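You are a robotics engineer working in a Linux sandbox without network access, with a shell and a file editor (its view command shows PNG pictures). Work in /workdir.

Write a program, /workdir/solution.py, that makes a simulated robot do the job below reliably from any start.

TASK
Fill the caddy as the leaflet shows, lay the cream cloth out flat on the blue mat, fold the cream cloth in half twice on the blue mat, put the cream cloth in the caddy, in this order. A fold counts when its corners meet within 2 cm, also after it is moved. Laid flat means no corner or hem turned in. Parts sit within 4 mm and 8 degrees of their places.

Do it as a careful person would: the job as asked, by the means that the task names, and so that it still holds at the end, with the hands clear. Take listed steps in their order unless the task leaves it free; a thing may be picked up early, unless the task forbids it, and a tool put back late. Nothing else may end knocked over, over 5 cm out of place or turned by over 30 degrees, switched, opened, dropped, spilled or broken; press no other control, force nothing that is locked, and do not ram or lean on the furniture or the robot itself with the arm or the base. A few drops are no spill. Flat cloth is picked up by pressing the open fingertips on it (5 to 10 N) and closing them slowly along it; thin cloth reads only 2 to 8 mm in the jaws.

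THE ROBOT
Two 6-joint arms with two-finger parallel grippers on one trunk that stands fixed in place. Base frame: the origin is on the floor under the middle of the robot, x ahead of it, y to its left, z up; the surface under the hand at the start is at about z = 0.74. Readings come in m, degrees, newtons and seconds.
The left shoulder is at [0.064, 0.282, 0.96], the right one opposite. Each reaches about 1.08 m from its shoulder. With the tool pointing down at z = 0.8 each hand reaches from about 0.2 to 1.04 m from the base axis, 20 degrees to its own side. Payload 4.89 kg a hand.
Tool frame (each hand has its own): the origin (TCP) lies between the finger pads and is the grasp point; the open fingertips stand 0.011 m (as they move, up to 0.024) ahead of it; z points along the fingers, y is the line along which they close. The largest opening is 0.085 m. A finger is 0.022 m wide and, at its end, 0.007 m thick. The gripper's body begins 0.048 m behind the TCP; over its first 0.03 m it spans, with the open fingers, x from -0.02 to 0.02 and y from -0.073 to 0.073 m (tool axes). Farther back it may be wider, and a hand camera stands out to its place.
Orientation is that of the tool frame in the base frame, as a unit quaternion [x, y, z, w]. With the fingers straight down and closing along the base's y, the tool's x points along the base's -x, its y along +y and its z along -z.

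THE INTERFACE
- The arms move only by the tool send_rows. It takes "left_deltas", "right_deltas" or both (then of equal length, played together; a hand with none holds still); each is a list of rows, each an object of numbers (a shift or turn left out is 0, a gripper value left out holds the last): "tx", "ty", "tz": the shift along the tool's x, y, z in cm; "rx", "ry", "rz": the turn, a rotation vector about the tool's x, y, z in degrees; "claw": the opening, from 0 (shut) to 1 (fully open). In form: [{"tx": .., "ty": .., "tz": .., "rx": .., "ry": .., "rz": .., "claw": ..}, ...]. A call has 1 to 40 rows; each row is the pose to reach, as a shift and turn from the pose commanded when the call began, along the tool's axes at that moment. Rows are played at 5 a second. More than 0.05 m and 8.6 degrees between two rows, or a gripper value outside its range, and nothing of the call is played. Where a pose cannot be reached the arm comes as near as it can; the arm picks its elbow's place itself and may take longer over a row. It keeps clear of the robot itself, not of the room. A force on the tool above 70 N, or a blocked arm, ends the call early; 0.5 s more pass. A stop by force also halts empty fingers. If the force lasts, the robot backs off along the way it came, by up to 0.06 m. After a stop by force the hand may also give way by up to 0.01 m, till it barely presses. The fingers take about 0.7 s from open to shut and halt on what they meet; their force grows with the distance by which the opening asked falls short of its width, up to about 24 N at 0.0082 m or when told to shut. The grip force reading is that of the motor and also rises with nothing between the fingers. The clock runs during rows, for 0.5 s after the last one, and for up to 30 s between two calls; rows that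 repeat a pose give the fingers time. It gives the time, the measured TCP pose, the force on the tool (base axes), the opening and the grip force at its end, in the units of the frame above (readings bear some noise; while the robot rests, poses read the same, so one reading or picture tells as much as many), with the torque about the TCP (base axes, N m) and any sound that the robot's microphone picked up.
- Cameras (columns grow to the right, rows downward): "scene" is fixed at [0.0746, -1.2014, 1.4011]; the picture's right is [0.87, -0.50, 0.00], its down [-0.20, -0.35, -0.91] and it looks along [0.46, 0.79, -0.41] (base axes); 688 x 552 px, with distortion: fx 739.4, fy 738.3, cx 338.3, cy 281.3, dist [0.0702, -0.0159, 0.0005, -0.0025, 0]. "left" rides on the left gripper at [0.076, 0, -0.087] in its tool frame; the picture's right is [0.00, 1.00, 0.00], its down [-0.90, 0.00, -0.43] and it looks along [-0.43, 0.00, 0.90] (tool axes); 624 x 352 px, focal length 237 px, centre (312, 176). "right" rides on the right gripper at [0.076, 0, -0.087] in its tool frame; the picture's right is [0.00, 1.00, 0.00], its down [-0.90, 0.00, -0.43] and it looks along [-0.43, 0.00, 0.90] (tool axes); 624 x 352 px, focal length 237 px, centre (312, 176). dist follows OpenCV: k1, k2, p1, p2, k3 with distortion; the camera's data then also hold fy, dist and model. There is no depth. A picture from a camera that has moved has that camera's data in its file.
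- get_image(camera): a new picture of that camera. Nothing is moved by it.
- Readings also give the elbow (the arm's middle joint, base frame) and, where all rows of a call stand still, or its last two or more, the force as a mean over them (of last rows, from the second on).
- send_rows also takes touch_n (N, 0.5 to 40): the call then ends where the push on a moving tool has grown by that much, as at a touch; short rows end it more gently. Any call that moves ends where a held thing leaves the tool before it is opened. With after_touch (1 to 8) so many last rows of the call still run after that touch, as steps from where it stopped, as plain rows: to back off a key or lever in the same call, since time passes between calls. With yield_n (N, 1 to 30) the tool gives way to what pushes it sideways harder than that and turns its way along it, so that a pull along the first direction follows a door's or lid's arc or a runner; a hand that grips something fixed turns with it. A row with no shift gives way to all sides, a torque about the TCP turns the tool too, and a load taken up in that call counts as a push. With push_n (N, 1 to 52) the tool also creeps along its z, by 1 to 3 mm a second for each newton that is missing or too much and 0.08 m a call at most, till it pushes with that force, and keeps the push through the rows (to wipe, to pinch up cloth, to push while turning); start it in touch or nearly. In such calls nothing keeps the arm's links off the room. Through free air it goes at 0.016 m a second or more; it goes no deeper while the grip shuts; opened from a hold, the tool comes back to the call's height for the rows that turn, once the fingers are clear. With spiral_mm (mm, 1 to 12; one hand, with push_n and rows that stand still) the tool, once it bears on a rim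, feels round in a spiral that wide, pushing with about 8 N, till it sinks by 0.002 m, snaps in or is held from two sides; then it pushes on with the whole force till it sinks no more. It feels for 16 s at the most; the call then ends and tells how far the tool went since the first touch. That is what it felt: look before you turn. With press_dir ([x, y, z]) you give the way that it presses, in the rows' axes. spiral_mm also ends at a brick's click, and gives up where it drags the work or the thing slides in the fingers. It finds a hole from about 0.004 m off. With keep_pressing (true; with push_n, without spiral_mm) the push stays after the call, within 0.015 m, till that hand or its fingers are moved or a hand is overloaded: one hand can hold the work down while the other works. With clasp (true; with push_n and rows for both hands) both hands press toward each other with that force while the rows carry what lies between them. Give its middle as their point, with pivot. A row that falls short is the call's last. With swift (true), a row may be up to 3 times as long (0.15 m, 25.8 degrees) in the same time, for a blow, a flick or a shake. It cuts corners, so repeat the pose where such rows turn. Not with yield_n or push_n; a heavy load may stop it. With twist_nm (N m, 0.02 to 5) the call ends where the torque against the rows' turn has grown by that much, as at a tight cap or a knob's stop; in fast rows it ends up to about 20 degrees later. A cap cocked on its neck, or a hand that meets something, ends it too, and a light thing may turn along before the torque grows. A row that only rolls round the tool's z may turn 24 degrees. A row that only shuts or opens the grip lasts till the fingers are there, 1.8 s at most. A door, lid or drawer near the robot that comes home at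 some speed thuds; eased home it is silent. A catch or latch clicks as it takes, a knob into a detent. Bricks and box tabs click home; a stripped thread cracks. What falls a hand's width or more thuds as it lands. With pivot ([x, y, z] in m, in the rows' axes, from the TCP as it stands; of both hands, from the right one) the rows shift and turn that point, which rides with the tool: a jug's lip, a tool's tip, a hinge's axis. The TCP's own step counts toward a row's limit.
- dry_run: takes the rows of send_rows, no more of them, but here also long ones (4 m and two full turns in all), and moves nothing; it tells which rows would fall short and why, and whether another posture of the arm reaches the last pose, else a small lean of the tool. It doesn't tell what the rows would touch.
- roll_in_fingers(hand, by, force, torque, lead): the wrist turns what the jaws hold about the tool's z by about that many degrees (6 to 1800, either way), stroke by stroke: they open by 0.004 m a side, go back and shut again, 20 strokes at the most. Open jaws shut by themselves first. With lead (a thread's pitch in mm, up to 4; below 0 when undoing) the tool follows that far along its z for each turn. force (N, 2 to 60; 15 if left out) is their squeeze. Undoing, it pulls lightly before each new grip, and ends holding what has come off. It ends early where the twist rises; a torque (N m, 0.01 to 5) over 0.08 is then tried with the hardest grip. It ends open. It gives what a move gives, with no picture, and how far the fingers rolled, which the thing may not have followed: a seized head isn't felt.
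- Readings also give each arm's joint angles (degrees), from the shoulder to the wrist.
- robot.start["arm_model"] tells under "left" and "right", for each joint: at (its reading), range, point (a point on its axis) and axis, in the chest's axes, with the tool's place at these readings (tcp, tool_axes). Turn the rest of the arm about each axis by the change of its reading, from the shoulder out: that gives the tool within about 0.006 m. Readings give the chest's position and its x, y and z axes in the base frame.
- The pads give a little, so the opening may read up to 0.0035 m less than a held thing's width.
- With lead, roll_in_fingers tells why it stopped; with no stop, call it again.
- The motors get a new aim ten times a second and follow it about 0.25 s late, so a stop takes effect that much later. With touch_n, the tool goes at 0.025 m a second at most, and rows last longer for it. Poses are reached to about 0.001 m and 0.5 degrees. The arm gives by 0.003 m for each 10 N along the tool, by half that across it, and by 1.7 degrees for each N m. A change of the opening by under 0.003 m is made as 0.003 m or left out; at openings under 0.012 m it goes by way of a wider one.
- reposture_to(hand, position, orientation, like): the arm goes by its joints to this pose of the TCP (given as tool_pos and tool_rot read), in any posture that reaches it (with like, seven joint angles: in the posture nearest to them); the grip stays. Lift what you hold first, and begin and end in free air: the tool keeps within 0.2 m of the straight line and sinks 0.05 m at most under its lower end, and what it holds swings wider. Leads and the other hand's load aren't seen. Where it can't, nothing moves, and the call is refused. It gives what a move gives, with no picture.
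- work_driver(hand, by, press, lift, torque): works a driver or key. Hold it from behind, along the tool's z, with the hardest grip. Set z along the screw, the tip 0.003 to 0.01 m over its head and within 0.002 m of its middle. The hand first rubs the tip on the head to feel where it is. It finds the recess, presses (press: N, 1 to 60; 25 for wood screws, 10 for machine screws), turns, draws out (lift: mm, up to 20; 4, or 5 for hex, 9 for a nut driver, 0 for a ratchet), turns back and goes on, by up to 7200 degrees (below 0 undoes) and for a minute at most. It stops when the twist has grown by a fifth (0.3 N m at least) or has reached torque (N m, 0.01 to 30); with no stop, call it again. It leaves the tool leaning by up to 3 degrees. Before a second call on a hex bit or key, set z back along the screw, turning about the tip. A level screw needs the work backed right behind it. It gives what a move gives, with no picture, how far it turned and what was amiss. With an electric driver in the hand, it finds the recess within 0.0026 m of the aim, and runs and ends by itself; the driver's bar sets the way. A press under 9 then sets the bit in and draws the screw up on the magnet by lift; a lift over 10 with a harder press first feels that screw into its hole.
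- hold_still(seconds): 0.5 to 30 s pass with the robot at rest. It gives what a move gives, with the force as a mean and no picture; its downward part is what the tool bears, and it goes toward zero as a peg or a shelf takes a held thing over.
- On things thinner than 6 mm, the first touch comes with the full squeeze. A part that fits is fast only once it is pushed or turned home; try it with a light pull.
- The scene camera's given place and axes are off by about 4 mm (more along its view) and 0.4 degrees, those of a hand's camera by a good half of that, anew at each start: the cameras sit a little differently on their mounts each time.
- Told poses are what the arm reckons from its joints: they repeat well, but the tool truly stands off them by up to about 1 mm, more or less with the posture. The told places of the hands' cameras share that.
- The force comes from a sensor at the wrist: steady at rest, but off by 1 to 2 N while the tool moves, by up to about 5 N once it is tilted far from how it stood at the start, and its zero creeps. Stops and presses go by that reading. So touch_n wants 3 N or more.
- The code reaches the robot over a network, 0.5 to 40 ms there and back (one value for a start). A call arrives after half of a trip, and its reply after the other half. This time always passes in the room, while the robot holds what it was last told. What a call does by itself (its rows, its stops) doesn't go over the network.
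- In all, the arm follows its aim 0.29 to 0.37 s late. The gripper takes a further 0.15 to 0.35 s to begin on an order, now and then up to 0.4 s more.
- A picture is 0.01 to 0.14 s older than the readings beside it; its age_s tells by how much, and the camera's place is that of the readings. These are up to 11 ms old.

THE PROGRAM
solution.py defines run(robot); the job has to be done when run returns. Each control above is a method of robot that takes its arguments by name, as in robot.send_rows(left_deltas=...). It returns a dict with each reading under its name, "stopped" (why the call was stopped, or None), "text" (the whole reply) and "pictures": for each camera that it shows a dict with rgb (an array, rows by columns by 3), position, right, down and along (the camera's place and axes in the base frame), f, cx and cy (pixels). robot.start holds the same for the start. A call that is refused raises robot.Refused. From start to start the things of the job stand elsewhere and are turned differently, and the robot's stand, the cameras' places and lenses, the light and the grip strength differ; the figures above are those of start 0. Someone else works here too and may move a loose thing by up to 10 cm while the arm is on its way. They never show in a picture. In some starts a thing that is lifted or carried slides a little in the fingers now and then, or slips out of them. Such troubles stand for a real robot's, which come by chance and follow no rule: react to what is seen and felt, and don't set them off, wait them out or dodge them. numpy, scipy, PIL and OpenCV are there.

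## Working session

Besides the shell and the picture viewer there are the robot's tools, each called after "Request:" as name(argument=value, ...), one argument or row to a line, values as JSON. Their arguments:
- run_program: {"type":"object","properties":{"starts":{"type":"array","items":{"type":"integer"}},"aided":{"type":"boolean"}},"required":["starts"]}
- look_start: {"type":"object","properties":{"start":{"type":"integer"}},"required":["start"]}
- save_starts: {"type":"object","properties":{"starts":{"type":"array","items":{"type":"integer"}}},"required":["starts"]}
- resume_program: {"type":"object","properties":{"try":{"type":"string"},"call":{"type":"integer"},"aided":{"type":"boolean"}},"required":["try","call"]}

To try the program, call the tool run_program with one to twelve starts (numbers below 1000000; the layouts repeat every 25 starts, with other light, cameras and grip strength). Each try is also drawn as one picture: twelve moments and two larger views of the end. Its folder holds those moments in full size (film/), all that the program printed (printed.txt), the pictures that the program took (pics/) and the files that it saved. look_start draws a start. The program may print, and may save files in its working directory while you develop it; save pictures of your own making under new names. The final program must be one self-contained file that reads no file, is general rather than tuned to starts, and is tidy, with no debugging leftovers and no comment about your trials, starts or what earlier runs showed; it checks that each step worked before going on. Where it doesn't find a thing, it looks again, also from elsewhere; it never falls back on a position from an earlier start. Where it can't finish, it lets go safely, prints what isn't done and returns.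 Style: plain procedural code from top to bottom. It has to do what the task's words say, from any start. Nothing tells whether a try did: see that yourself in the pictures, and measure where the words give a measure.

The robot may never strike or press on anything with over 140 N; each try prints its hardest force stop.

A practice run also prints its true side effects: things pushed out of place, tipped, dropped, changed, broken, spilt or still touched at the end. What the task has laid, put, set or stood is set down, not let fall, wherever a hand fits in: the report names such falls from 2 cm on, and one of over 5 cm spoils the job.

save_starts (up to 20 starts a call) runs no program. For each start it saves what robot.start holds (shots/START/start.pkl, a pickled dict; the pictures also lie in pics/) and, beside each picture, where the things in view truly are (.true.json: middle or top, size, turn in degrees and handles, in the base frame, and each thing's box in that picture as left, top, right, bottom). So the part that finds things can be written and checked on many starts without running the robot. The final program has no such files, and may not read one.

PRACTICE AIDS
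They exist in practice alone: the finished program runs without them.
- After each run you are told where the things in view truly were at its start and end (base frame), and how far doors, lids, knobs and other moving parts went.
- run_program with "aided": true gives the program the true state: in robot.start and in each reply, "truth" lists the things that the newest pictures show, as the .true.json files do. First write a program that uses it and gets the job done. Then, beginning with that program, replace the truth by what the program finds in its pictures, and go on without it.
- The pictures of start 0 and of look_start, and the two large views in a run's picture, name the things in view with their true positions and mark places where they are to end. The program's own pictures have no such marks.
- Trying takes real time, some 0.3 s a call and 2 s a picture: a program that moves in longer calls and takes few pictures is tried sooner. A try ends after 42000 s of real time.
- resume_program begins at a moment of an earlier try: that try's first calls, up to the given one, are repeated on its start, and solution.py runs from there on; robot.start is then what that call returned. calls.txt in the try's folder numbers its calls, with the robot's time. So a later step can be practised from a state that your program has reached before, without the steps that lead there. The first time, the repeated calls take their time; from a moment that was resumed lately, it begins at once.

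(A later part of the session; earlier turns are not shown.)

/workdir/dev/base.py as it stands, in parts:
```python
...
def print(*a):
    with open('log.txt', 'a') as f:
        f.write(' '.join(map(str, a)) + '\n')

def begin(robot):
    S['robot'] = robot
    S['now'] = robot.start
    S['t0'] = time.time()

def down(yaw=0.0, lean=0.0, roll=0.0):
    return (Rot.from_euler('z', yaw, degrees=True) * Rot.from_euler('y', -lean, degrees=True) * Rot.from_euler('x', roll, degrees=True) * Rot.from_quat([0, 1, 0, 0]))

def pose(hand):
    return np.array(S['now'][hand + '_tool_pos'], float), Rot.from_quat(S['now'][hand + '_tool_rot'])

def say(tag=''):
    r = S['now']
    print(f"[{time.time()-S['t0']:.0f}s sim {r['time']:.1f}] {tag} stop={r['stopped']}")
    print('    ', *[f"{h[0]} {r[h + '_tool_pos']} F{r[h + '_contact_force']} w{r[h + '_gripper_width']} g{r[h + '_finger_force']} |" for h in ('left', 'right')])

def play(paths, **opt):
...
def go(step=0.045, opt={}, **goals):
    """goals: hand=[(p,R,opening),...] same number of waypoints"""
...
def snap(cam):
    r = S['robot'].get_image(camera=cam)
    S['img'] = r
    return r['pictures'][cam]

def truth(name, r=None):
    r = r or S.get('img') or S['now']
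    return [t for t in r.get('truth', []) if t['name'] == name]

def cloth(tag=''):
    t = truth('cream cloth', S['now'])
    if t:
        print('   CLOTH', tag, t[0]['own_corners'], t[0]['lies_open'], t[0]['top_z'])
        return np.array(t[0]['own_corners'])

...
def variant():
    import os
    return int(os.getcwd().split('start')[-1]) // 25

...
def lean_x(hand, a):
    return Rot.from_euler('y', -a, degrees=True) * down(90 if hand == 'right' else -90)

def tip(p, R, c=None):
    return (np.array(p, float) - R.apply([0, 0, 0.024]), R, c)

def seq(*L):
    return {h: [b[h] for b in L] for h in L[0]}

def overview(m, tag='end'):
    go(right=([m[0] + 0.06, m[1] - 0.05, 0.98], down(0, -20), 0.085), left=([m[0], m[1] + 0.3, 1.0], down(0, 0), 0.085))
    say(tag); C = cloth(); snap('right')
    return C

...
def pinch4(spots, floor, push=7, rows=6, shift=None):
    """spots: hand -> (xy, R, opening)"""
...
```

```bash
cd /workdir; cat dev/e8.py; cat dev/mk.sh; cat dev/sheet.py dev/crop.py
```

```text
def run(robot):
    begin(robot)
    C = cloth()
    v = variant()
    ang, ia, ib, w, rows, push = [(45, 0.028, 0.028, 0.036, 6, 7), (45, 0.034, 0.034, 0.04, 1, 7), (90, 0.014, 0.036, 0.036, 6, 5), (90, 0.014, 0.06, 0.036, 3, 7), (0, 0.03, 0.02, 0.034, 1, 5), (0, 0.03, 0.02, 0.034, 6, 9)][v]
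    e = C[3][:2] - C[2][:2]; e /= np.linalg.norm(e); n = np.array([e[1], -e[0]])
    yaw = np.degrees(np.arctan2(n[1], n[0]))
    a = C[2][:2] - ia * n + ib * e
    b = C[3][:2] - ia * n - ib * e
    Ra, Rb = down(yaw + 90 - ang), down(yaw - 90 + ang)
    go(right=([*a, 0.90], Ra), left=([*b, 0.90], Rb))
    k = w / 2 * np.sin(np.radians(ang))
    pinch4(dict(right=(a, Ra, w), left=(b, Rb, w)), 0.741, push, rows, dict(right=np.array([*(k * e), 0]), left=np.array([*(-k * e), 0])))
    a, b = pose('right')[0][:2], pose('left')[0][:2]
    m = truth('blue mat', robot.start)[0]['top']
    d = np.linalg.norm(a - b) / 2 - 0.001
    def both(x, z, c=0, y=m[1], dd=0): return {h: tip([x, y + s * (d + dd), z], down(-s * (90 - ang)), c) for h, s in (('right', -1), ('left', 1))}
    L = 0.282 - ia - 0.015 * np.cos(np.radians(ang))
    x0 = m[0] - 0.141 - 0.03
    go(**seq(dict(right=tip([*a, 0.77], Ra, 0), left=tip([*b, 0.77], Rb, 0)), both(0.55, 0.76 + L, y=(a[1] + b[1]) / 2), both(x0 - 0.06, 0.765 + L)), step=0.04)
    say('hang'); cloth(); snap('scene')
    go(**seq(both(x0 - 0.03, 0.745 + L), both(x0 + L - 0.06, 0.785), both(x0 + L + 0.005, 0.785)), step=0.025)
    say('laid'); cloth()
    go(**seq(both(x0 + L - 0.015, 0.748, dd=-0.01 * np.sin(np.radians(ang)))), step=0.008)
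    say('back'); cloth(); snap('right'); snap('left')
    out = {h: np.array([np.cos(np.radians(ang)), s * np.sin(np.radians(ang)), 0]) for h, s in (('right', -1), ('left', 1))}
    Rr = {h: Rot.from_rotvec(np.cross([0, 0, 1], out[h]) * np.radians(12)) * pose(h)[1] for h in out}
    T = {h: pose(h)[0] + pose(h)[1].apply([0, 0, 0.024]) for h in out}
    go(**{h: tip(T[h], Rr[h], 0) for h in out})
    P = {}
    for h in out:
        q, R = pose(h)
        P[h] = [(q, R, 0)] * 4 + [(q + out[h] * 0.001 * (i + 1), R, 0.03 * (i + 1) / 4) for i in range(4)] + [(q + out[h] * (0.004 + 0.002 * (i + 1)) + [0.007 * (i + 1), 0, 0], R, 0.03) for i in range(6)]
    play(P, push_n=5)
    say('opened'); cloth(); snap('right'); snap('left')
    go(**{h: (pose(h)[0] + [0, 0, 0.08], None) for h in ('left', 'right')})
    overview(m)
#!/bin/bash
cat /workdir/dev/base.py "$@" > /workdir/solution.py
import cv2, numpy as np, sys
def sheet(files, cols, out, scale=1.0):
    ims=[cv2.imread(f) for f in files]
    ims=[cv2.resize(i,None,fx=scale,fy=scale,interpolation=cv2.INTER_AREA if scale<1 else cv2.INTER_CUBIC) for i in ims]
    h=max(i.shape[0] for i in ims); w=max(i.shape[1] for i in ims)
    rows=(len(ims)+cols-1)//cols
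    S=np.zeros((rows*h,cols*w,3),np.uint8)
    for k,i in enumerate(ims):
        cv2.putText(i,'/'.join(files[k].split('/')[-3:]).replace('pics/',''),(3,14),0,0.45,(0,255,255),1)
        S[k//cols*h:k//cols*h+i.shape[0],k%cols*w:k%cols*w+i.shape[1]]=i
    cv2.imwrite(out,S)
if __name__=='__main__':
    sheet(sys.argv[4:],int(sys.argv[2]),sys.argv[1],float(sys.argv[3]))
import cv2, numpy as np, sys
out,cols,scale,box=sys.argv[1],int(sys.argv[2]),float(sys.argv[3]),list(map(int,sys.argv[4].split(',')))
files=sys.argv[5:]
ims=[cv2.resize(cv2.imread(f)[box[1]:box[3],box[0]:box[2]],None,fx=scale,fy=scale,interpolation=cv2.INTER_CUBIC) for f in files]
h,w=ims[0].shape[:2]; rows=(len(ims)+cols-1)//cols
S=np.zeros((rows*h,cols*w,3),np.uint8)
for k,i in enumerate(ims):
    cv2.putText(i,'/'.join(files[k].split('/')[-3:]).replace('pics/',''),(3,14),0,0.45,(0,255,255),1)
    S[k//cols*h:k//cols*h+h,k%cols*w:k%cols*w+w]=i
cv2.imwrite(out,S)
```

View /workdir/start0/pics/000_scene.png

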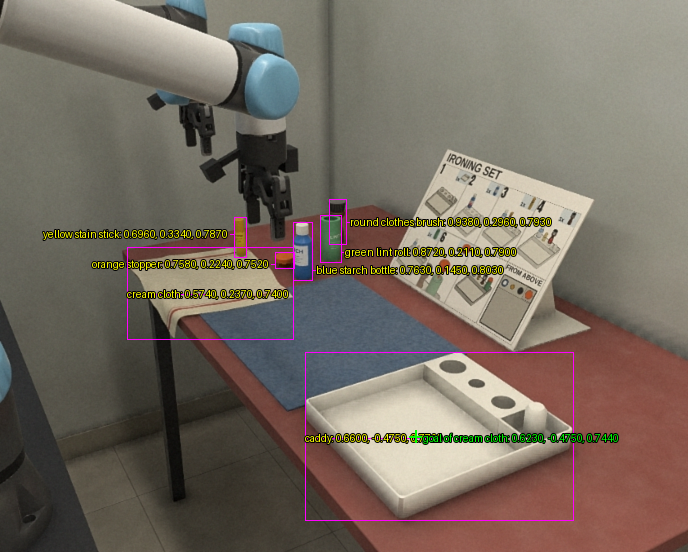

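```bash
cd /workdir; cat runs/010_start10/log.txt; cat runs/010_start110/log.txt; ls runs/010_start110/pics; cat shots/0/pics/000_scene.true.json | head -c 3500
```

```text
   CLOTH  [[0.437, 0.417, 0.719], [0.464, 0.079, 0.741], [0.745, 0.101, 0.746], [0.709, 0.44, 0.741]] 1.0 0.746
[16s sim 8.6] closed stop=None
     l [0.6868, 0.3962, 0.7653] F[-2.2, 0.2, 8.6] w0.002 g31.8 | r [0.7131, 0.1384, 0.7654] F[-0.1, -2.2, 7.5] w0.0 g22.1 |
['time: 8.6']
[35s sim 13.2] hang stop=None
     l [0.4429, 0.0247, 1.0299] F[0.2, -0.7, -0.6] w0.002 g32.0 | r [0.4459, -0.2343, 1.0305] F[0.5, -0.3, 0.3] w0.0 g21.9 |
   CLOTH  [[0.44, 0.023, 0.798], [0.39, -0.003, 0.639], [0.431, 0.019, 0.734], [0.463, 0.038, 0.997]] 0.17 1.017
[52s sim 17.4] laid stop=None
     l [0.7521, 0.0221, 0.809] F[-0.8, -1.2, 0.3] w0.002 g32.0 | r [0.7531, -0.2325, 0.8092] F[0.1, -0.8, 0.3] w0.0 g22.0 |
   CLOTH  [[0.59, 0.028, 0.746], [0.418, 0.001, 0.698], [0.501, 0.024, 0.752], [0.773, 0.036, 0.779]] 0.43 0.796
[61s sim 19.3] back stop=None
     l [0.7326, 0.0164, 0.7725] F[1.2, 0.2, -0.3] w0.002 g31.4 | r [0.7319, -0.2277, 0.7722] F[-0.2, -0.4, 0.4] w0.0 g22.1 |
   CLOTH  [[0.59, 0.028, 0.745], [0.422, 0.001, 0.695], [0.5, 0.023, 0.75], [0.754, 0.03, 0.745]] 0.42 0.773
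[84s sim 24.9] opened stop=None
     l [0.7876, 0.029, 0.7651] F[-3.9, -1.8, 7.3] w0.0316 g2.1 | r [0.7862, -0.2421, 0.7645] F[-6.8, -5.5, 10.6] w0.0288 g1.5 |
   CLOTH  [[0.61, 0.027, 0.747], [0.429, -0.004, 0.725], [0.523, 0.018, 0.753], [0.806, 0.04, 0.745]] 0.46 0.773
[91s sim 29.8] end stop=None
     l [0.6744, 0.1952, 1.0001] F[-0.3, -1.3, 0.3] w0.0848 g0.0 | r [0.7355, -0.1563, 0.9798] F[-0.1, 0.1, 0.4] w0.0852 g0.0 |
   CLOTH  [[0.61, 0.027, 0.747], [0.43, -0.004, 0.724], [0.523, 0.017, 0.751], [0.807, 0.041, 0.745]] 0.46 0.773
   CLOTH  [[0.437, 0.417, 0.719], [0.464, 0.078, 0.741], [0.745, 0.101, 0.746], [0.709, 0.44, 0.741]] 1.0 0.746
[21s sim 9.5] closed stop=None
     l [0.6817, 0.4164, 0.7656] F[0.6, -2.1, 4.6] w0.002 g42.2 | r [0.7134, 0.1182, 0.7696] F[0.0, 1.8, 5.6] w0.0017 g42.1 |
['time: 9.5']
[39s sim 14.5] hang stop=None
     l [0.4449, 0.0443, 1.023] F[0.0, -1.0, -0.5] w0.002 g42.0 | r [0.4444, -0.2548, 1.0246] F[-0.4, 0.7, -0.5] w0.0017 g42.2 |
   CLOTH  [[0.447, 0.073, 0.76], [0.447, -0.269, 0.762], [0.458, -0.272, 1.0], [0.453, 0.063, 0.987]] 0.11 1.013
[59s sim 19.4] laid stop=None
     l [0.745, 0.0442, 0.8088] F[-0.4, -0.8, 0.0] w0.002 g41.7 | r [0.7457, -0.2538, 0.8085] F[-0.6, 0.6, 0.2] w0.0017 g42.0 |
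   CLOTH  [[0.517, 0.076, 0.745], [0.513, -0.266, 0.745], [0.759, -0.271, 0.784], [0.753, 0.063, 0.773]] 0.87 0.797
[66s sim 21.1] back stop=None
     l [0.7258, 0.0433, 0.7728] F[0.2, -1.1, 1.1] w0.0017 g41.9 | r [0.7267, -0.2533, 0.7743] F[0.6, 1.5, 4.3] w0.0017 g41.7 |
   CLOTH  [[0.517, 0.075, 0.745], [0.514, -0.267, 0.745], [0.738, -0.275, 0.747], [0.74, 0.062, 0.745]] 0.83 0.766
[88s sim 26.0] opened stop=None
     l [0.7862, 0.0431, 0.7656] F[-4.6, -0.6, 7.8] w0.032 g1.9 | r [0.7871, -0.2533, 0.765] F[-3.2, 0.0, 7.4] w0.032 g0.8 |
   CLOTH  [[0.558, 0.096, 0.745], [0.52, -0.244, 0.745], [0.792, -0.274, 0.747], [0.797, 0.06, 0.745]] 0.91 0.767
[94s sim 30.2] end stop=None
     l [0.6749, 0.1949, 1.0007] F[0.0, -0.2, -0.5] w0.0853 g0.2 | r [0.7351, -0.154, 0.9813] F[0.4, 0.7, -0.4] w0.0853 g0.1 |
   CLOTH  [[0.558, 0.096, 0.745], [0.52, -0.244, 0.745], [0.794, -0.273, 0.746], [0.798, 0.06, 0.745]] 0.92 0.77
000_left.json
000_left.png
000_right.json
000_right.png
000_scene.json
000_scene.png
007_scene.json
007_scene.png
011_right.json
011_right.png
012_left.json
012_left.png
015_right.json
015_right.png
016_left.json
016_left.png
020_right.json
020_right.png
{"time_s": 0.0, "things": [{"name": "blue starch bottle", "centre": [0.763, 0.145, 0.803], "size": [0.042, 0.042, 0.126], "yaw": -95.0, "tilt": 0, "foot_top_z": [0.74, 0.866], "box": [293, 222, 312, 280]}, {"name": "yellow stain stick", "centre": [0.696, 0.334, 0.787], "size": [0.024, 0.024, 0.092], "yaw": -57.0, "tilt": 1, "foot_top_z": [0.74, 0.833], "box": [234, 217, 246, 257]}, {"name": "round clothes brush", "centre": [0.938, 0.296, 0.793], "size": [0.04, 0.04, 0.106], "yaw": -40.0, "tilt": 0, "foot_top_z": [0.74, 0.846], "box": [329, 199, 346, 244]}, {"name": "green lint roll", "centre": [0.872, 0.211, 0.79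], "size": [0.046, 0.044, 0.1], "yaw": 38.0, "tilt": 0, "foot_top_z": [0.74, 0.84], "box": [320, 215, 341, 262]}, {"name": "orange stopper", "centre": [0.758, 0.224, 0.752], "size": [0.047, 0.047, 0.025], "yaw": -1.0, "tilt": 0, "foot_top_z": [0.74, 0.765], "box": [275, 252, 294, 268]}, {"name": "cream cloth", "centre": [0.574, 0.237, 0.74], "corners": [[0.446, 0.09, 0.697], [0.691, 0.053, 0.745], [0.725, 0.392, 0.741], [0.449, 0.427, 0.741]], "top_z": 0.745, "own_corners": [[0.449, 0.427, 0.741], [0.446, 0.09, 0.697], [0.691, 0.053, 0.745], [0.725, 0.392, 0.741]], "lies_open": 0.99, "box": [127, 247, 293, 339]}, {"name": "blue mat", "top": [0.675, -0.105, 0.744], "size": [0.42, 0.36], "yaw": -90.0}, {"name": "caddy", "top": [0.623, -0.475, 0.744], "size": [0.248, 0.214], "yaw": -90.0}, {"name": "caddy", "centre": [0.66, -0.475, 0.772], "size": [0.26, 0.3, 0.064], "yaw": -90.0, "tilt": 0, "foot_top_z": [0.74, 0.804], "box": [305, 352, 573, 520]}]}
```

```bash
cd /workdir; cat >> dev/base.py <<'EOF'


def drag(spots, floor=0.745, push=4, step=0.008, lift=0.03):
    """spots: hand -> (xy, R, [delta xy,...])"""
    go(**{h: [tip([*p[:2], floor + 0.035], R, 0), tip([*p[:2], floor + 0.003], R, 0)] for h, (p, R, D) in spots.items()})
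    P = {h: [(*pose(h), 0)] * 4 for h in spots}
    for k in range(len(list(spots.values())[0][2])):
        n = int(np.ceil(max(np.linalg.norm(D[k]) for p, R, D in spots.values()) / step))
        for h, (p, R, D) in spots.items():
            q = P[h][-1][0]
            P[h] += [(q + np.array([*D[k], 0]) * (i + 1) / n, P[h][0][1], 0) for i in range(n)]
    play(P, push_n=push)
    say('dragged')
    go(**{h: (pose(h)[0] + [0, 0, lift], None) for h in spots})

def unit(v):
    v = np.array(v, float)
    return v / np.linalg.norm(v)
EOF
cat > dev/e9.py <<'EOF'

def run(robot):
    begin(robot)
    C = cloth()
    v = variant()
    m = truth('blue mat', robot.start)[0]['top']
    e = unit(C[3][:2] - C[2][:2]); n = np.array([e[1], -e[0]])
    yaw = np.degrees(np.arctan2(n[1], n[0]))
    H = (('right', -1), ('left', 1))
    if v in (0, 1, 2, 3):
        ia, ib, w = [0.03, 0.05, 0.04, 0.06][v], 0.022, 0.034
        a = C[2][:2] - ia * n + ib * e
        b = C[3][:2] - ia * n - ib * e
        Ra, Rb = down(yaw + 90), down(yaw - 90)
        go(right=([*a, 0.90], Ra), left=([*b, 0.90], Rb))
        pinch4(dict(right=(a, Ra, w), left=(b, Rb, w)), 0.741, 7, 3)
        a, b = pose('right')[0][:2], pose('left')[0][:2]
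        d = np.linalg.norm(a - b) / 2 - 0.001
        def both(x, z, c=0, y=m[1], lean=0): return {h: tip([x, y + s * d, z], lean_x(h, lean), c) for h, s in H}
        L = 0.282 - ia - 0.015
        x0 = m[0] - 0.141 - 0.03 + [0.03, -0.01, -0.01, -0.01][v]
        go(**seq(dict(right=tip([*a, 0.77], Ra, 0), left=tip([*b, 0.77], Rb, 0)), both(0.55, 0.76 + L, y=(a[1] + b[1]) / 2), both(x0 - 0.06, 0.765 + L)), step=0.04)
        go(**seq(both(x0 - 0.03, 0.745 + L), both(x0 + L - 0.06, 0.80), both(x0 + L + 0.005, 0.80)), step=0.025)
        say('laid'); cloth()
        if v == 0:
            go(**seq(both(x0 + L + 0.04, 0.752)), step=0.01)
            go(**seq(both(x0 + L + 0.04, 0.752, 0.03), both(x0 + L + 0.04, 0.752, 0.03), both(x0 + L + 0.04, 0.752, 0.03), both(x0 + L + 0.04, 0.81, 0.03)))
        elif v in (1, 3):
            f = ia - 0.015
            go(**seq(both(x0 + L + 0.01, 0.745 + f), both(x0 + L + 0.01 - 0.8 * f, 0.753)), step=0.01)
            x = x0 + L + 0.01 - 0.8 * f
            cloth('down')
            go(**seq(both(x, 0.753, 0.03), both(x, 0.753, 0.03), both(x, 0.753, 0.03), both(x, 0.81, 0.03)))
        else:
            go(**seq(both(x0 + L + 0.005, 0.79, lean=45)))
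            go(**seq(both(x0 + L + 0.005, 0.754, lean=45)), step=0.01)
            cloth('down'); snap('scene')
            x = x0 + L + 0.005
            go(**seq(both(x, 0.758, 0.015, lean=45), both(x, 0.758, 0.015, lean=45), both(x, 0.758, 0.015, lean=45), both(x - 0.04, 0.80, 0.015, lean=45), both(x - 0.04, 0.82, 0.015)))
        say('released'); C = cloth(); snap('right'); snap('left')
        if v == 0:
            drag(dict(right=(C[1][:2] + [0.015, 0.02], down(90), [[-0.06, 0]]), left=(C[0][:2] + [0.015, -0.02], down(-90), [[-0.06, 0]])))
        else:
            drag(dict(right=(C[2][:2] + [-0.005, 0.02], down(90), [[0.06, -0.003]]), left=(C[3][:2] + [-0.005, -0.02], down(-90), [[0.06, 0.003]])))
        overview(m)
    if v == 4:
        a = C[2][:2] - 0.015 * n + 0.015 * e
        b = C[3][:2] - 0.015 * n - 0.015 * e
        go(right=([*a, 0.90], down(90)), left=([*b, 0.90], down(-90)))
        print(m, a, b)
        drag(dict(right=(a, down(90), [[0.03, -0.05]]), left=(b, down(-90), [[0.03, -0.05]])), floor=0.742)
        C = cloth()
        a = C[2][:2] - 0.012 * n + 0.012 * e
        go(left=([0.6, 0.45, 0.95], down(0)))
        drag(dict(right=(a, down(90), [[m[0] + 0.13 - a[0], -0.04], [0, m[1] - 0.16 - a[1] + 0.04]])), step=0.012)
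        overview(m)
    if v == 5:
        ia, ib, w = 0.014, 0.07, 0.034
        a = C[2][:2] - ia * n + ib * e
        b = C[3][:2] - ia * n - ib * e
        Ra, Rb = down(yaw), down(yaw)
        go(right=([*a, 0.90], Ra), left=([*b, 0.90], Rb))
        k = w / 2
        pinch4(dict(right=(a, Ra, w), left=(b, Rb, w)), 0.741, 7, 3, dict(right=np.array([*(k * e), 0]), left=np.array([*(-k * e), 0])))
        a, b = pose('right')[0][:2], pose('left')[0][:2]
        d = np.linalg.norm(a - b) / 2 - 0.001
        def both(x, z, c=0, y=m[1], dd=0): return {h: tip([x, y + s * (d + dd), z], down(0), c) for h, s in H}
        go(**seq(dict(right=tip([*a, 0.80], Ra, 0), left=tip([*b, 0.80], Rb, 0)), both(m[0] + 0.09, 0.85, y=m[1] + 0.1), both(m[0] + 0.1, 0.83), both(m[0] + 0.14, 0.79), both(m[0] + 0.135, 0.749)), step=0.02)
        cloth('down'); snap('right'); snap('left')
        play({h: [(*pose(h), 0)] * 4 + [(pose(h)[0] + [0, s * k * (i + 1) / 5, 0], pose(h)[1], w * (i + 1) / 5) for i in range(5)] + [(pose(h)[0] + [0, s * k, 0], pose(h)[1], w)] * 2 for h, s in H}, push_n=5)
        go(**{h: (pose(h)[0] + [0, 0, 0.08], None) for h in ('left', 'right')})
        overview(m)
EOF
dev/mk.sh dev/e9.py
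```

```text
(no output)
```

Request:
run_program(
  starts=[10,35,60,85,110,135],
  aided=true,
)

```text
start 10: the program ran to its end; ended at 36 s after 14 calls; force stops 0; side effects: none; picture: runs/011_start10/film.png
truly, at the start (base frame, m): blue starch bottle middle [0.935, 0.313, 0.803], turned -83.0 degrees; yellow stain stick middle [0.968, 0.056, 0.786], turned -118.0 degrees; round clothes brush middle [0.963, 0.16, 0.793], turned -173.0 degrees; green lint roll middle [0.853, 0.287, 0.79], turned 57.0 degrees; orange stopper middle [0.831, 0.209, 0.752], turned -70.0 degrees; cream cloth middle [0.591, 0.257, 0.741], its own corners [[0.437, 0.417, 0.719], [0.464, 0.079, 0.741], [0.745, 0.101, 0.746], [0.709, 0.44, 0.741]], 100% lying open; blue mat top [0.675, -0.105, 0.744], turned -90.0 degrees; caddy top [0.623, -0.475, 0.744], turned -90.0 degrees; caddy middle [0.66, -0.475, 0.772], turned -90.0 degrees
truly, at the end (base frame, m): blue starch bottle middle [0.935, 0.313, 0.803], turned -83.0 degrees; yellow stain stick middle [0.968, 0.056, 0.786], turned -118.0 degrees; round clothes brush middle [0.963, 0.16, 0.793], turned -173.0 degrees; green lint roll middle [0.853, 0.287, 0.79], turned 57.0 degrees; orange stopper middle [0.831, 0.209, 0.752], turned -70.0 degrees; cream cloth middle [0.657, -0.104, 0.745], its own corners [[0.513, 0.074, 0.745], [0.512, -0.267, 0.745], [0.791, -0.275, 0.747], [0.794, 0.063, 0.746]], 100% lying open; blue mat top [0.675, -0.105, 0.744], turned -90.0 degrees; caddy top [0.623, -0.475, 0.744], turned -90.0 degrees; leaflet middle [1.0, -0.237, 0.873], turned -109.0 degrees; caddy middle [0.66, -0.475, 0.772], turned -90.0 degrees

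start 35: the program ran to its end; ended at 39 s after 14 calls; force stops 0; side effects: none; picture: runs/011_start35/film.png
truly, at the start (base frame, m): blue starch bottle middle [0.935, 0.313, 0.803], turned -83.0 degrees; yellow stain stick middle [0.968, 0.056, 0.786], turned -118.0 degrees; round clothes brush middle [0.963, 0.159, 0.793], turned -173.0 degrees; green lint roll middle [0.853, 0.287, 0.79], turned 57.0 degrees; orange stopper middle [0.831, 0.208, 0.752], turned -70.0 degrees; cream cloth middle [0.591, 0.257, 0.741], its own corners [[0.437, 0.417, 0.719], [0.464, 0.078, 0.741], [0.745, 0.101, 0.746], [0.709, 0.44, 0.741]], 100% lying open; blue mat top [0.675, -0.105, 0.744], turned -90.0 degrees; caddy top [0.623, -0.475, 0.744], turned -90.0 degrees; caddy middle [0.66, -0.475, 0.772], turned -90.0 degrees; leaflet middle [1.0, -0.237, 0.873], turned -109.0 degrees
truly, at the end (base frame, m): blue starch bottle middle [0.935, 0.313, 0.803], turned -83.0 degrees; yellow stain stick middle [0.968, 0.056, 0.786], turned -118.0 degrees; round clothes brush middle [0.963, 0.159, 0.793], turned -173.0 degrees; green lint roll middle [0.853, 0.287, 0.79], turned 57.0 degrees; orange stopper middle [0.831, 0.208, 0.752], turned -70.0 degrees; cream cloth middle [0.663, -0.104, 0.745], its own corners [[0.52, 0.074, 0.745], [0.519, -0.267, 0.745], [0.797, -0.274, 0.745], [0.794, 0.064, 0.745]], 100% lying open; blue mat top [0.675, -0.105, 0.744], turned -90.0 degrees; caddy top [0.623, -0.475, 0.744], turned -90.0 degrees; leaflet middle [1.0, -0.237, 0.873], turned -109.0 degrees; caddy middle [0.66, -0.475, 0.772], turned -90.0 degrees

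start 60: the program ran to its end; ended at 39 s after 16 calls; force stops 0; side effects: none; picture: runs/011_start60/film.png
truly, at the start (base frame, m): blue starch bottle middle [0.935, 0.313, 0.803], turned -83.0 degrees; yellow stain stick middle [0.968, 0.056, 0.786], turned -118.0 degrees; round clothes brush middle [0.963, 0.159, 0.793], turned -173.0 degrees; green lint roll middle [0.853, 0.287, 0.79], turned 57.0 degrees; orange stopper middle [0.831, 0.208, 0.752], turned -70.0 degrees; cream cloth middle [0.591, 0.257, 0.741], its own corners [[0.437, 0.417, 0.719], [0.464, 0.078, 0.741], [0.745, 0.101, 0.746], [0.709, 0.44, 0.741]], 100% lying open; blue mat top [0.675, -0.105, 0.744], turned -90.0 degrees; caddy top [0.623, -0.475, 0.744], turned -90.0 degrees
truly, at the end (base frame, m): blue starch bottle middle [0.935, 0.313, 0.803], turned -83.0 degrees; yellow stain stick middle [0.968, 0.056, 0.786], turned -118.0 degrees; round clothes brush middle [0.963, 0.159, 0.793], turned -173.0 degrees; green lint roll middle [0.853, 0.287, 0.79], turned 57.0 degrees; orange stopper middle [0.831, 0.208, 0.752], turned -70.0 degrees; cream cloth middle [0.671, -0.105, 0.745], its own corners [[0.526, 0.073, 0.745], [0.526, -0.269, 0.745], [0.806, -0.275, 0.745], [0.807, 0.063, 0.745]], 100% lying open; blue mat top [0.675, -0.105, 0.744], turned -90.0 degrees; caddy top [0.623, -0.475, 0.744], turned -90.0 degrees; leaflet middle [1.0, -0.237, 0.873], turned -109.0 degrees; caddy middle [0.66, -0.475, 0.772], turned -90.0 degrees

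start 85: the program ran to its end; ended at 35 s after 14 calls; force stops 0; side effects: none; picture: runs/011_start85/film.png
truly, at the start (base frame, m): blue starch bottle middle [0.935, 0.313, 0.803], turned -83.0 degrees; yellow stain stick middle [0.968, 0.056, 0.786], turned -118.0 degrees; round clothes brush middle [0.963, 0.159, 0.793], turned -173.0 degrees; green lint roll middle [0.853, 0.287, 0.79], turned 57.0 degrees; orange stopper middle [0.831, 0.208, 0.752], turned -70.0 degrees; cream cloth middle [0.591, 0.257, 0.741], its own corners [[0.437, 0.417, 0.719], [0.464, 0.078, 0.741], [0.745, 0.101, 0.746], [0.709, 0.44, 0.741]], 100% lying open; blue mat top [0.675, -0.105, 0.744], turned -90.0 degrees; caddy top [0.623, -0.475, 0.744], turned -90.0 degrees
truly, at the end (base frame, m): blue starch bottle middle [0.935, 0.313, 0.803], turned -83.0 degrees; yellow stain stick middle [0.968, 0.056, 0.786], turned -118.0 degrees; round clothes brush middle [0.963, 0.159, 0.793], turned -173.0 degrees; green lint roll middle [0.853, 0.287, 0.79], turned 57.0 degrees; orange stopper middle [0.831, 0.208, 0.752], turned -70.0 degrees; cream cloth middle [0.566, 0.059, 0.751], its own corners [[0.537, 0.044, 0.75], [0.466, 0.108, 0.693], [0.509, 0.123, 0.742], [0.714, 0.072, 0.749]], 33% lying open; blue mat top [0.675, -0.105, 0.744], turned -90.0 degrees; caddy top [0.623, -0.475, 0.744], turned -90.0 degrees; leaflet middle [1.0, -0.237, 0.873], turned -109.0 degrees; caddy middle [0.66, -0.475, 0.772], turned -90.0 degrees

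start 110: the program ran to its end; ended at 26 s after 10 calls; force stops 0; side effects: none; picture: runs/011_start110/film.png
truly, at the start (base frame, m): blue starch bottle middle [0.935, 0.313, 0.803], turned -83.0 degrees; yellow stain stick middle [0.968, 0.056, 0.786], turned -118.0 degrees; round clothes brush middle [0.963, 0.159, 0.793], turned -173.0 degrees; green lint roll middle [0.853, 0.287, 0.79], turned 57.0 degrees; orange stopper middle [0.831, 0.208, 0.752], turned -70.0 degrees; cream cloth middle [0.591, 0.257, 0.741], its own corners [[0.437, 0.417, 0.719], [0.464, 0.078, 0.741], [0.745, 0.101, 0.746], [0.709, 0.44, 0.741]], 100% lying open; blue mat top [0.675, -0.105, 0.744], turned -90.0 degrees; caddy top [0.623, -0.475, 0.744], turned -90.0 degrees; caddy middle [0.66, -0.475, 0.772], turned -90.0 degrees; leaflet middle [1.0, -0.237, 0.873], turned -109.0 degrees
truly, at the end (base frame, m): blue starch bottle middle [0.935, 0.313, 0.803], turned -83.0 degrees; yellow stain stick middle [0.968, 0.056, 0.786], turned -118.0 degrees; round clothes brush middle [0.963, 0.159, 0.793], turned -173.0 degrees; green lint roll middle [0.853, 0.287, 0.79], turned 57.0 degrees; orange stopper middle [0.85, 0.199, 0.752], turned -59.0 degrees; cream cloth middle [0.743, -0.075, 0.744], its own corners [[0.665, 0.141, 0.741], [0.554, -0.181, 0.745], [0.815, -0.279, 0.745], [0.926, 0.036, 0.741]], 100% lying open; blue mat top [0.675, -0.105, 0.744], turned -90.0 degrees; caddy top [0.623, -0.475, 0.744], turned -90.0 degrees; leaflet middle [1.0, -0.237, 0.873], turned -109.0 degrees; caddy middle [0.66, -0.475, 0.772], turned -90.0 degrees

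start 135: the program ran to its end; ended at 22 s after 10 calls; force stops 0; side effects: none; picture: runs/011_start135/film.png
truly, at the start (base frame, m): blue starch bottle middle [0.935, 0.313, 0.803], turned -83.0 degrees; yellow stain stick middle [0.968, 0.056, 0.786], turned -118.0 degrees; round clothes brush middle [0.963, 0.16, 0.793], turned -173.0 degrees; green lint roll middle [0.853, 0.287, 0.79], turned 57.0 degrees; orange stopper middle [0.831, 0.209, 0.752], turned -70.0 degrees; cream cloth middle [0.591, 0.257, 0.741], its own corners [[0.437, 0.417, 0.719], [0.464, 0.079, 0.741], [0.745, 0.101, 0.746], [0.709, 0.44, 0.741]], 100% lying open; blue mat top [0.675, -0.105, 0.744], turned -90.0 degrees; caddy top [0.623, -0.475, 0.744], turned -90.0 degrees; caddy middle [0.66, -0.475, 0.772], turned -90.0 degrees; leaflet middle [1.0, -0.237, 0.873], turned -109.0 degrees
truly, at the end (base frame, m): blue starch bottle middle [0.935, 0.313, 0.803], turned -83.0 degrees; yellow stain stick middle [0.968, 0.056, 0.786], turned -118.0 degrees; round clothes brush middle [0.963, 0.16, 0.793], turned -173.0 degrees; green lint roll middle [0.853, 0.287, 0.79], turned 57.0 degrees; orange stopper middle [0.831, 0.209, 0.752], turned -70.0 degrees; cream cloth middle [0.74, -0.054, 0.749], its own corners [[0.7, 0.157, 0.741], [0.613, -0.048, 0.745], [0.813, -0.228, 0.745], [0.81, -0.007, 0.745]], 65% lying open; blue mat top [0.675, -0.105, 0.744], turned -90.0 degrees; caddy top [0.623, -0.475, 0.744], turned -90.0 degrees; leaflet middle [1.0, -0.237, 0.873], turned -109.0 degrees; caddy middle [0.66, -0.475, 0.772], turned -90.0 degrees
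```

```bash
cd /workdir; for s in 10 35 60 85 110; do echo == $s; cat runs/011_start$s/log.txt | cut -c1-170; done; python3 dev/sheet.py view/a.png 3 0.8 $(for s in 10 35 60 85 110 135; do ls runs/011_start$s/pics/*right.png | tail -1; done)
```

```text
== 10
   CLOTH  [[0.437, 0.417, 0.719], [0.464, 0.079, 0.741], [0.745, 0.101, 0.746], [0.709, 0.44, 0.741]] 1.0 0.746
[38s sim 14.4] closed stop=None
     l [0.682, 0.4156, 0.7654] F[0.7, 0.8, 6.0] w0.0024 g5.1 | r [0.7135, 0.1204, 0.7656] F[-0.9, -0.7, 7.6] w0.002 g31.6 |
['time: 14.4']
[75s sim 22.9] laid stop=None
     l [0.7747, 0.0435, 0.8227] F[0.3, 0.0, 0.4] w0.0024 g5.2 | r [0.7761, -0.2528, 0.8238] F[0.1, 0.0, 0.0] w0.002 g31.5 |
   CLOTH  [[0.55, 0.072, 0.745], [0.55, -0.269, 0.745], [0.79, -0.273, 0.802], [0.782, 0.063, 0.786]] 0.86 0.817
[88s sim 26.5] released stop=None
     l [0.8115, 0.0427, 0.8331] F[0.6, 0.7, -0.2] w0.0304 g0.0 | r [0.8109, -0.253, 0.834] F[0.1, -0.7, 0.3] w0.03 g0.2 |
   CLOTH  [[0.572, 0.074, 0.745], [0.57, -0.268, 0.745], [0.825, -0.274, 0.748], [0.824, 0.058, 0.745]] 0.9 0.77
[101s sim 31.8] dragged stop=None
     l [0.5277, 0.054, 0.7694] F[1.9, -0.3, 4.2] w0.0 g23.8 | r [0.5263, -0.2473, 0.7689] F[2.5, -0.7, 4.7] w0.0 g25.1 |
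[104s sim 35.8] end stop=None
     l [0.6758, 0.1947, 0.9997] F[-0.7, -0.1, 0.1] w0.0852 g0.0 | r [0.7348, -0.1543, 0.9805] F[0.5, -0.4, 0.3] w0.0852 g0.1 |
   CLOTH  [[0.513, 0.074, 0.745], [0.512, -0.267, 0.745], [0.791, -0.275, 0.747], [0.794, 0.063, 0.746]] 1.0 0.751
== 35
   CLOTH  [[0.437, 0.417, 0.719], [0.464, 0.078, 0.741], [0.745, 0.101, 0.746], [0.709, 0.44, 0.741]] 1.0 0.746
[56s sim 18.8] closed stop=None
     l [0.6621, 0.4121, 0.765] F[-1.2, -1.3, 6.8] w0.0016 g33.7 | r [0.6931, 0.1192, 0.7655] F[-0.9, 2.8, 7.7] w0.0024 g5.0 |
['time: 18.8']
[91s sim 26.9] laid stop=None
     l [0.7161, 0.0419, 0.8241] F[-0.1, -0.4, -0.1] w0.0016 g33.7 | r [0.7161, -0.2519, 0.8235] F[-0.1, 0.7, 0.0] w0.002 g3.6 |
   CLOTH  [[0.519, 0.074, 0.745], [0.518, -0.267, 0.745], [0.755, -0.268, 0.798], [0.73, 0.065, 0.764]] 0.82 0.812
   CLOTH down [[0.52, 0.074, 0.745], [0.518, -0.267, 0.745], [0.732, -0.274, 0.746], [0.73, 0.065, 0.745]] 0.79 0.766
[104s sim 30.5] released stop=None
     l [0.6929, 0.042, 0.8328] F[0.0, -0.2, -0.2] w0.0296 g0.1 | r [0.6928, -0.2508, 0.8331] F[0.0, -0.2, -0.2] w0.03 g0.1 |
   CLOTH  [[0.52, 0.074, 0.745], [0.519, -0.267, 0.745], [0.739, -0.271, 0.745], [0.734, 0.062, 0.745]] 0.8 0.763
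[114s sim 34.8] dragged stop=None
     l [0.7883, 0.0444, 0.7688] F[-2.1, -1.1, 4.6] w0.0 g27.9 | r [0.7937, -0.2546, 0.7693] F[-2.4, 0.6, 4.9] w0.0 g25.5 |
[118s sim 38.7] end stop=None
     l [0.6747, 0.1948, 1.001] F[-0.5, -0.6, -0.1] w0.0852 g0.0 | r [0.7349, -0.1555, 0.9806] F[-0.4, 0.3, -0.6] w0.0852 g0.0 |
   CLOTH  [[0.52, 0.074, 0.745], [0.519, -0.267, 0.745], [0.797, -0.274, 0.745], [0.794, 0.064, 0.745]] 1.0 0.753
== 60
   CLOTH  [[0.437, 0.417, 0.719], [0.464, 0.078, 0.741], [0.745, 0.101, 0.746], [0.709, 0.44, 0.741]] 1.0 0.746
[40s sim 14.5] closed stop=None
     l [0.6723, 0.414, 0.7648] F[-1.3, -0.4, 8.6] w0.0021 g28.0 | r [0.7029, 0.1191, 0.7653] F[-1.4, -0.4, 8.1] w0.0021 g17.6 |
['time: 14.5']
[82s sim 24.1] laid stop=None
     l [0.725, 0.0403, 0.8237] F[0.3, 0.4, 0.1] w0.0021 g28.0 | r [0.7252, -0.2522, 0.8249] F[0.3, 0.4, -0.3] w0.0021 g17.6 |
   CLOTH  [[0.519, 0.073, 0.745], [0.519, -0.269, 0.745], [0.752, -0.271, 0.796], [0.733, 0.06, 0.774]] 0.79 0.818
   CLOTH down [[0.523, 0.073, 0.745], [0.523, -0.269, 0.745], [0.748, -0.272, 0.764], [0.752, 0.061, 0.745]] 0.84 0.771
[109s sim 31.0] released stop=None
     l [0.6867, 0.0418, 0.844] F[-0.3, 0.6, -0.2] w0.0147 g0.0 | r [0.686, -0.2527, 0.8443] F[-0.1, -0.1, 0.2] w0.0147 g0.1 |
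   CLOTH  [[0.523, 0.073, 0.745], [0.523, -0.269, 0.745], [0.749, -0.272, 0.748], [0.748, 0.061, 0.745]] 0.84 0.761
[122s sim 35.2] dragged stop=None
     l [0.8018, 0.0446, 0.7686] F[-2.3, 0.1, 4.9] w0.0 g22.5 | r [0.8033, -0.2549, 0.7692] F[-1.5, 0.8, 3.8] w0.0 g22.4 |
[126s sim 39.1] end stop=None
     l [0.6749, 0.1947, 0.9986] F[0.5, 0.2, 0.0] w0.0853 g0.0 | r [0.7353, -0.1549, 0.9803] F[-0.1, 1.0, 0.0] w0.0853 g0.0 |
   CLOTH  [[0.526, 0.073, 0.745], [0.526, -0.269, 0.745], [0.806, -0.275, 0.745], [0.807, 0.063, 0.745]] 1.0 0.749
== 85
   CLOTH  [[0.437, 0.417, 0.719], [0.464, 0.078, 0.741], [0.745, 0.101, 0.746], [0.709, 0.44, 0.741]] 1.0 0.746
[35s sim 13.5] closed stop=None
     l [0.6526, 0.4119, 0.7649] F[-1.9, -0.2, 6.8] w0.0025 g5.7 | r [0.6838, 0.1178, 0.765] F[-0.8, 3.1, 7.1] w0.0 g29.7 |
['time: 13.5']
[70s sim 21.4] laid stop=None
     l [0.7063, 0.0395, 0.823] F[-1.0, -0.4, -0.7] w0.0019 g5.0 | r [0.7075, -0.2521, 0.8241] F[-0.1, -0.1, -0.3] w0.0 g30.2 |
   CLOTH  [[0.54, 0.043, 0.746], [0.469, 0.107, 0.694], [0.509, 0.124, 0.742], [0.727, 0.071, 0.77]] 0.33 0.807
   CLOTH down [[0.538, 0.044, 0.749], [0.469, 0.106, 0.695], [0.509, 0.123, 0.742], [0.705, 0.077, 0.746]] 0.32 0.783
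[86s sim 25.3] released stop=None
     l [0.6747, 0.0414, 0.8339] F[-0.3, -0.8, -2.1] w0.0304 g0.1 | r [0.6747, -0.2521, 0.834] F[0.3, -0.6, 0.1] w0.0301 g0.2 |
   CLOTH  [[0.537, 0.044, 0.75], [0.466, 0.108, 0.693], [0.509, 0.123, 0.742], [0.714, 0.073, 0.749]] 0.33 0.781
[97s sim 30.5] dragged stop=None
     l [0.7586, 0.0525, 0.7915] F[-0.5, -0.3, -0.4] w0.0 g27.9 | r [0.6207, 0.0105, 0.7949] F[-0.4, 0.0, -0.4] w0.0 g30.1 |
[101s sim 34.5] end stop=None
     l [0.6754, 0.1949, 1.0012] F[0.0, -0.5, -0.7] w0.0853 g0.0 | r [0.7352, -0.1538, 0.9802] F[-0.8, -0.6, -0.9] w0.0853 g0.1 |
   CLOTH  [[0.537, 0.044, 0.75], [0.466, 0.108, 0.693], [0.509, 0.123, 0.742], [0.714, 0.072, 0.749]] 0.33 0.782
== 110
   CLOTH  [[0.437, 0.417, 0.719], [0.464, 0.078, 0.741], [0.745, 0.101, 0.746], [0.709, 0.44, 0.741]] 1.0 0.746
[0.675, -0.105, 0.744] [0.72849986 0.11433212] [0.69566788 0.42349986]
[18s sim 9.7] dragged stop=None
     l [0.7259, 0.374, 0.7654] F[-0.6, 1.3, 4.4] w0.0 g32.7 | r [0.7579, 0.0662, 0.7692] F[-2.2, 2.7, 4.4] w0.0 g33.4 |
   CLOTH  [[0.462, 0.376, 0.741], [0.494, 0.036, 0.745], [0.774, 0.056, 0.745], [0.742, 0.394, 0.741]] 1.0 0.746
[46s sim 22.1] dragged stop=None
     l [0.5996, 0.4505, 0.9493] F[-0.2, -0.3, -0.3] w0.0 g32.5 | r [0.8051, -0.2643, 0.769] F[-0.4, 2.4, 3.2] w0.0 g33.8 |
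[50s sim 25.9] end stop=None
     l [0.675, 0.1945, 0.9993] F[-0.4, -0.4, 0.1] w0.0853 g0.0 | r [0.7346, -0.155, 0.9808] F[-0.4, 1.0, 0.5] w0.0853 g0.1 |
   CLOTH  [[0.665, 0.141, 0.741], [0.554, -0.181, 0.745], [0.815, -0.279, 0.745], [0.926, 0.036, 0.741]] 1.0 0.753
```

View /workdir/view/a.png

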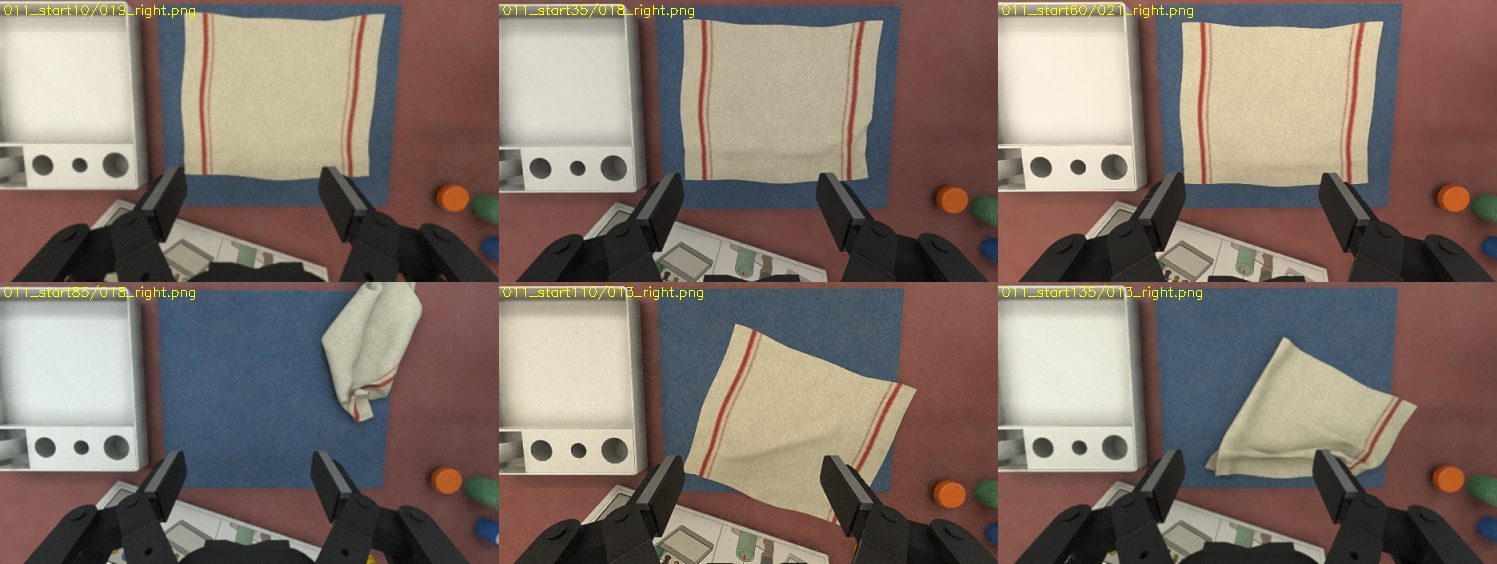

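```bash
cd /workdir
python3 - <<'EOF'
import json,glob,numpy as np
for s in range(25):
    T={}
    for f in glob.glob(f'shots/{s}/pics/*.true.json'):
        for t in json.load(open(f))['things']:
            T.setdefault(t['name'],t)
    m=np.array(T['blue mat']['top']) if 'blue mat' in T else None
    c=np.array(T['cream cloth']['own_corners'])
    print(s,m[:2],' '.join('(%d,%d,%d)'%tuple(np.round((p-m)*1000)) for p in c),T['cream cloth']['lies_open'])
EOF
```

```text
0 [ 0.675 -0.105] (-226,532,-3) (-229,195,-47) (16,158,1) (50,497,-3) 0.99
1 [ 0.675 -0.005] (-234,550,-33) (-234,209,-30) (33,204,2) (29,545,-3) 0.99
2 [ 0.725 -0.055] (-175,448,-1) (-168,221,-3) (-36,211,-3) (-10,443,-3) 0.41
3 [ 0.725 -0.055] (-175,448,-1) (-168,221,-3) (-36,211,-3) (-10,443,-3) 0.41
4 [ 0.675 -0.055] (-230,510,-43) (-232,175,-29) (34,179,1) (21,511,-3) 0.94
5 [ 0.625 -0.105] (-230,501,-44) (-232,161,-27) (37,167,1) (20,508,-3) 0.96
6 [ 0.775 -0.055] (-232,536,-56) (-231,198,-14) (44,237,-2) (6,556,-3) 0.93
7 [ 0.675 -0.105] (-232,573,-32) (-229,232,-49) (15,211,-3) (30,552,-3) 0.95
8 [ 0.625 -0.155] (-232,492,-50) (-231,153,-12) (47,174,1) (12,509,-4) 0.98
9 [ 0.725 -0.155] (-214,559,-3) (-236,220,-25) (33,185,1) (66,524,-3) 1.0
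10 [ 0.675 -0.105] (-238,522,-25) (-211,184,-3) (70,206,2) (34,545,-3) 1.0
11 [ 0.625 -0.155] (-228,552,-7) (-228,215,-45) (21,182,1) (52,519,-3) 1.0
12 [ 0.675 -0.055] (-230,570,-28) (-233,232,-37) (27,219,-3) (20,557,-3) 0.94
13 [ 0.625 -0.105] (-234,528,-15) (-235,187,-31) (31,169,1) (43,510,-3) 1.0
14 [ 0.675 -0.055] (-235,503,-39) (-232,166,-11) (47,181,1) (21,515,-3) 0.99
15 [ 0.675 -0.105] (-232,516,-34) (-227,175,-48) (18,159,1) (27,494,-3) 0.94
16 [ 0.625 -0.155] (-227,556,-5) (-235,216,-30) (30,204,2) (31,501,27) 0.95
17 [0.675 0.045] (-231,552,-23) (-230,215,-51) (13,184,1) (40,523,-3) 0.96
18 [ 0.775 -0.105] (-231,535,-29) (-228,195,-46) (20,175,1) (34,516,-3) 0.96
19 [ 0.675 -0.005] (-234,557,-27) (-231,218,-7) (48,224,-3) (35,556,-3) 1.0
20 [0.725 0.045] (-232,521,-28) (-234,181,-31) (32,170,1) (36,510,-3) 1.0
21 [ 0.625 -0.105] (-230,514,-27) (-232,174,-37) (27,156,1) (38,498,-3) 0.99
22 [ 0.625 -0.155] (-231,521,-27) (-234,181,-14) (44,177,1) (39,519,-3) 1.0
23 [ 0.675 -0.155] (-229,515,-49) (-232,175,-33) (31,179,1) (15,520,-3) 0.95
24 [ 0.625 -0.055] (-229,524,-43) (-230,184,-40) (26,178,1) (23,520,-3) 0.95
```

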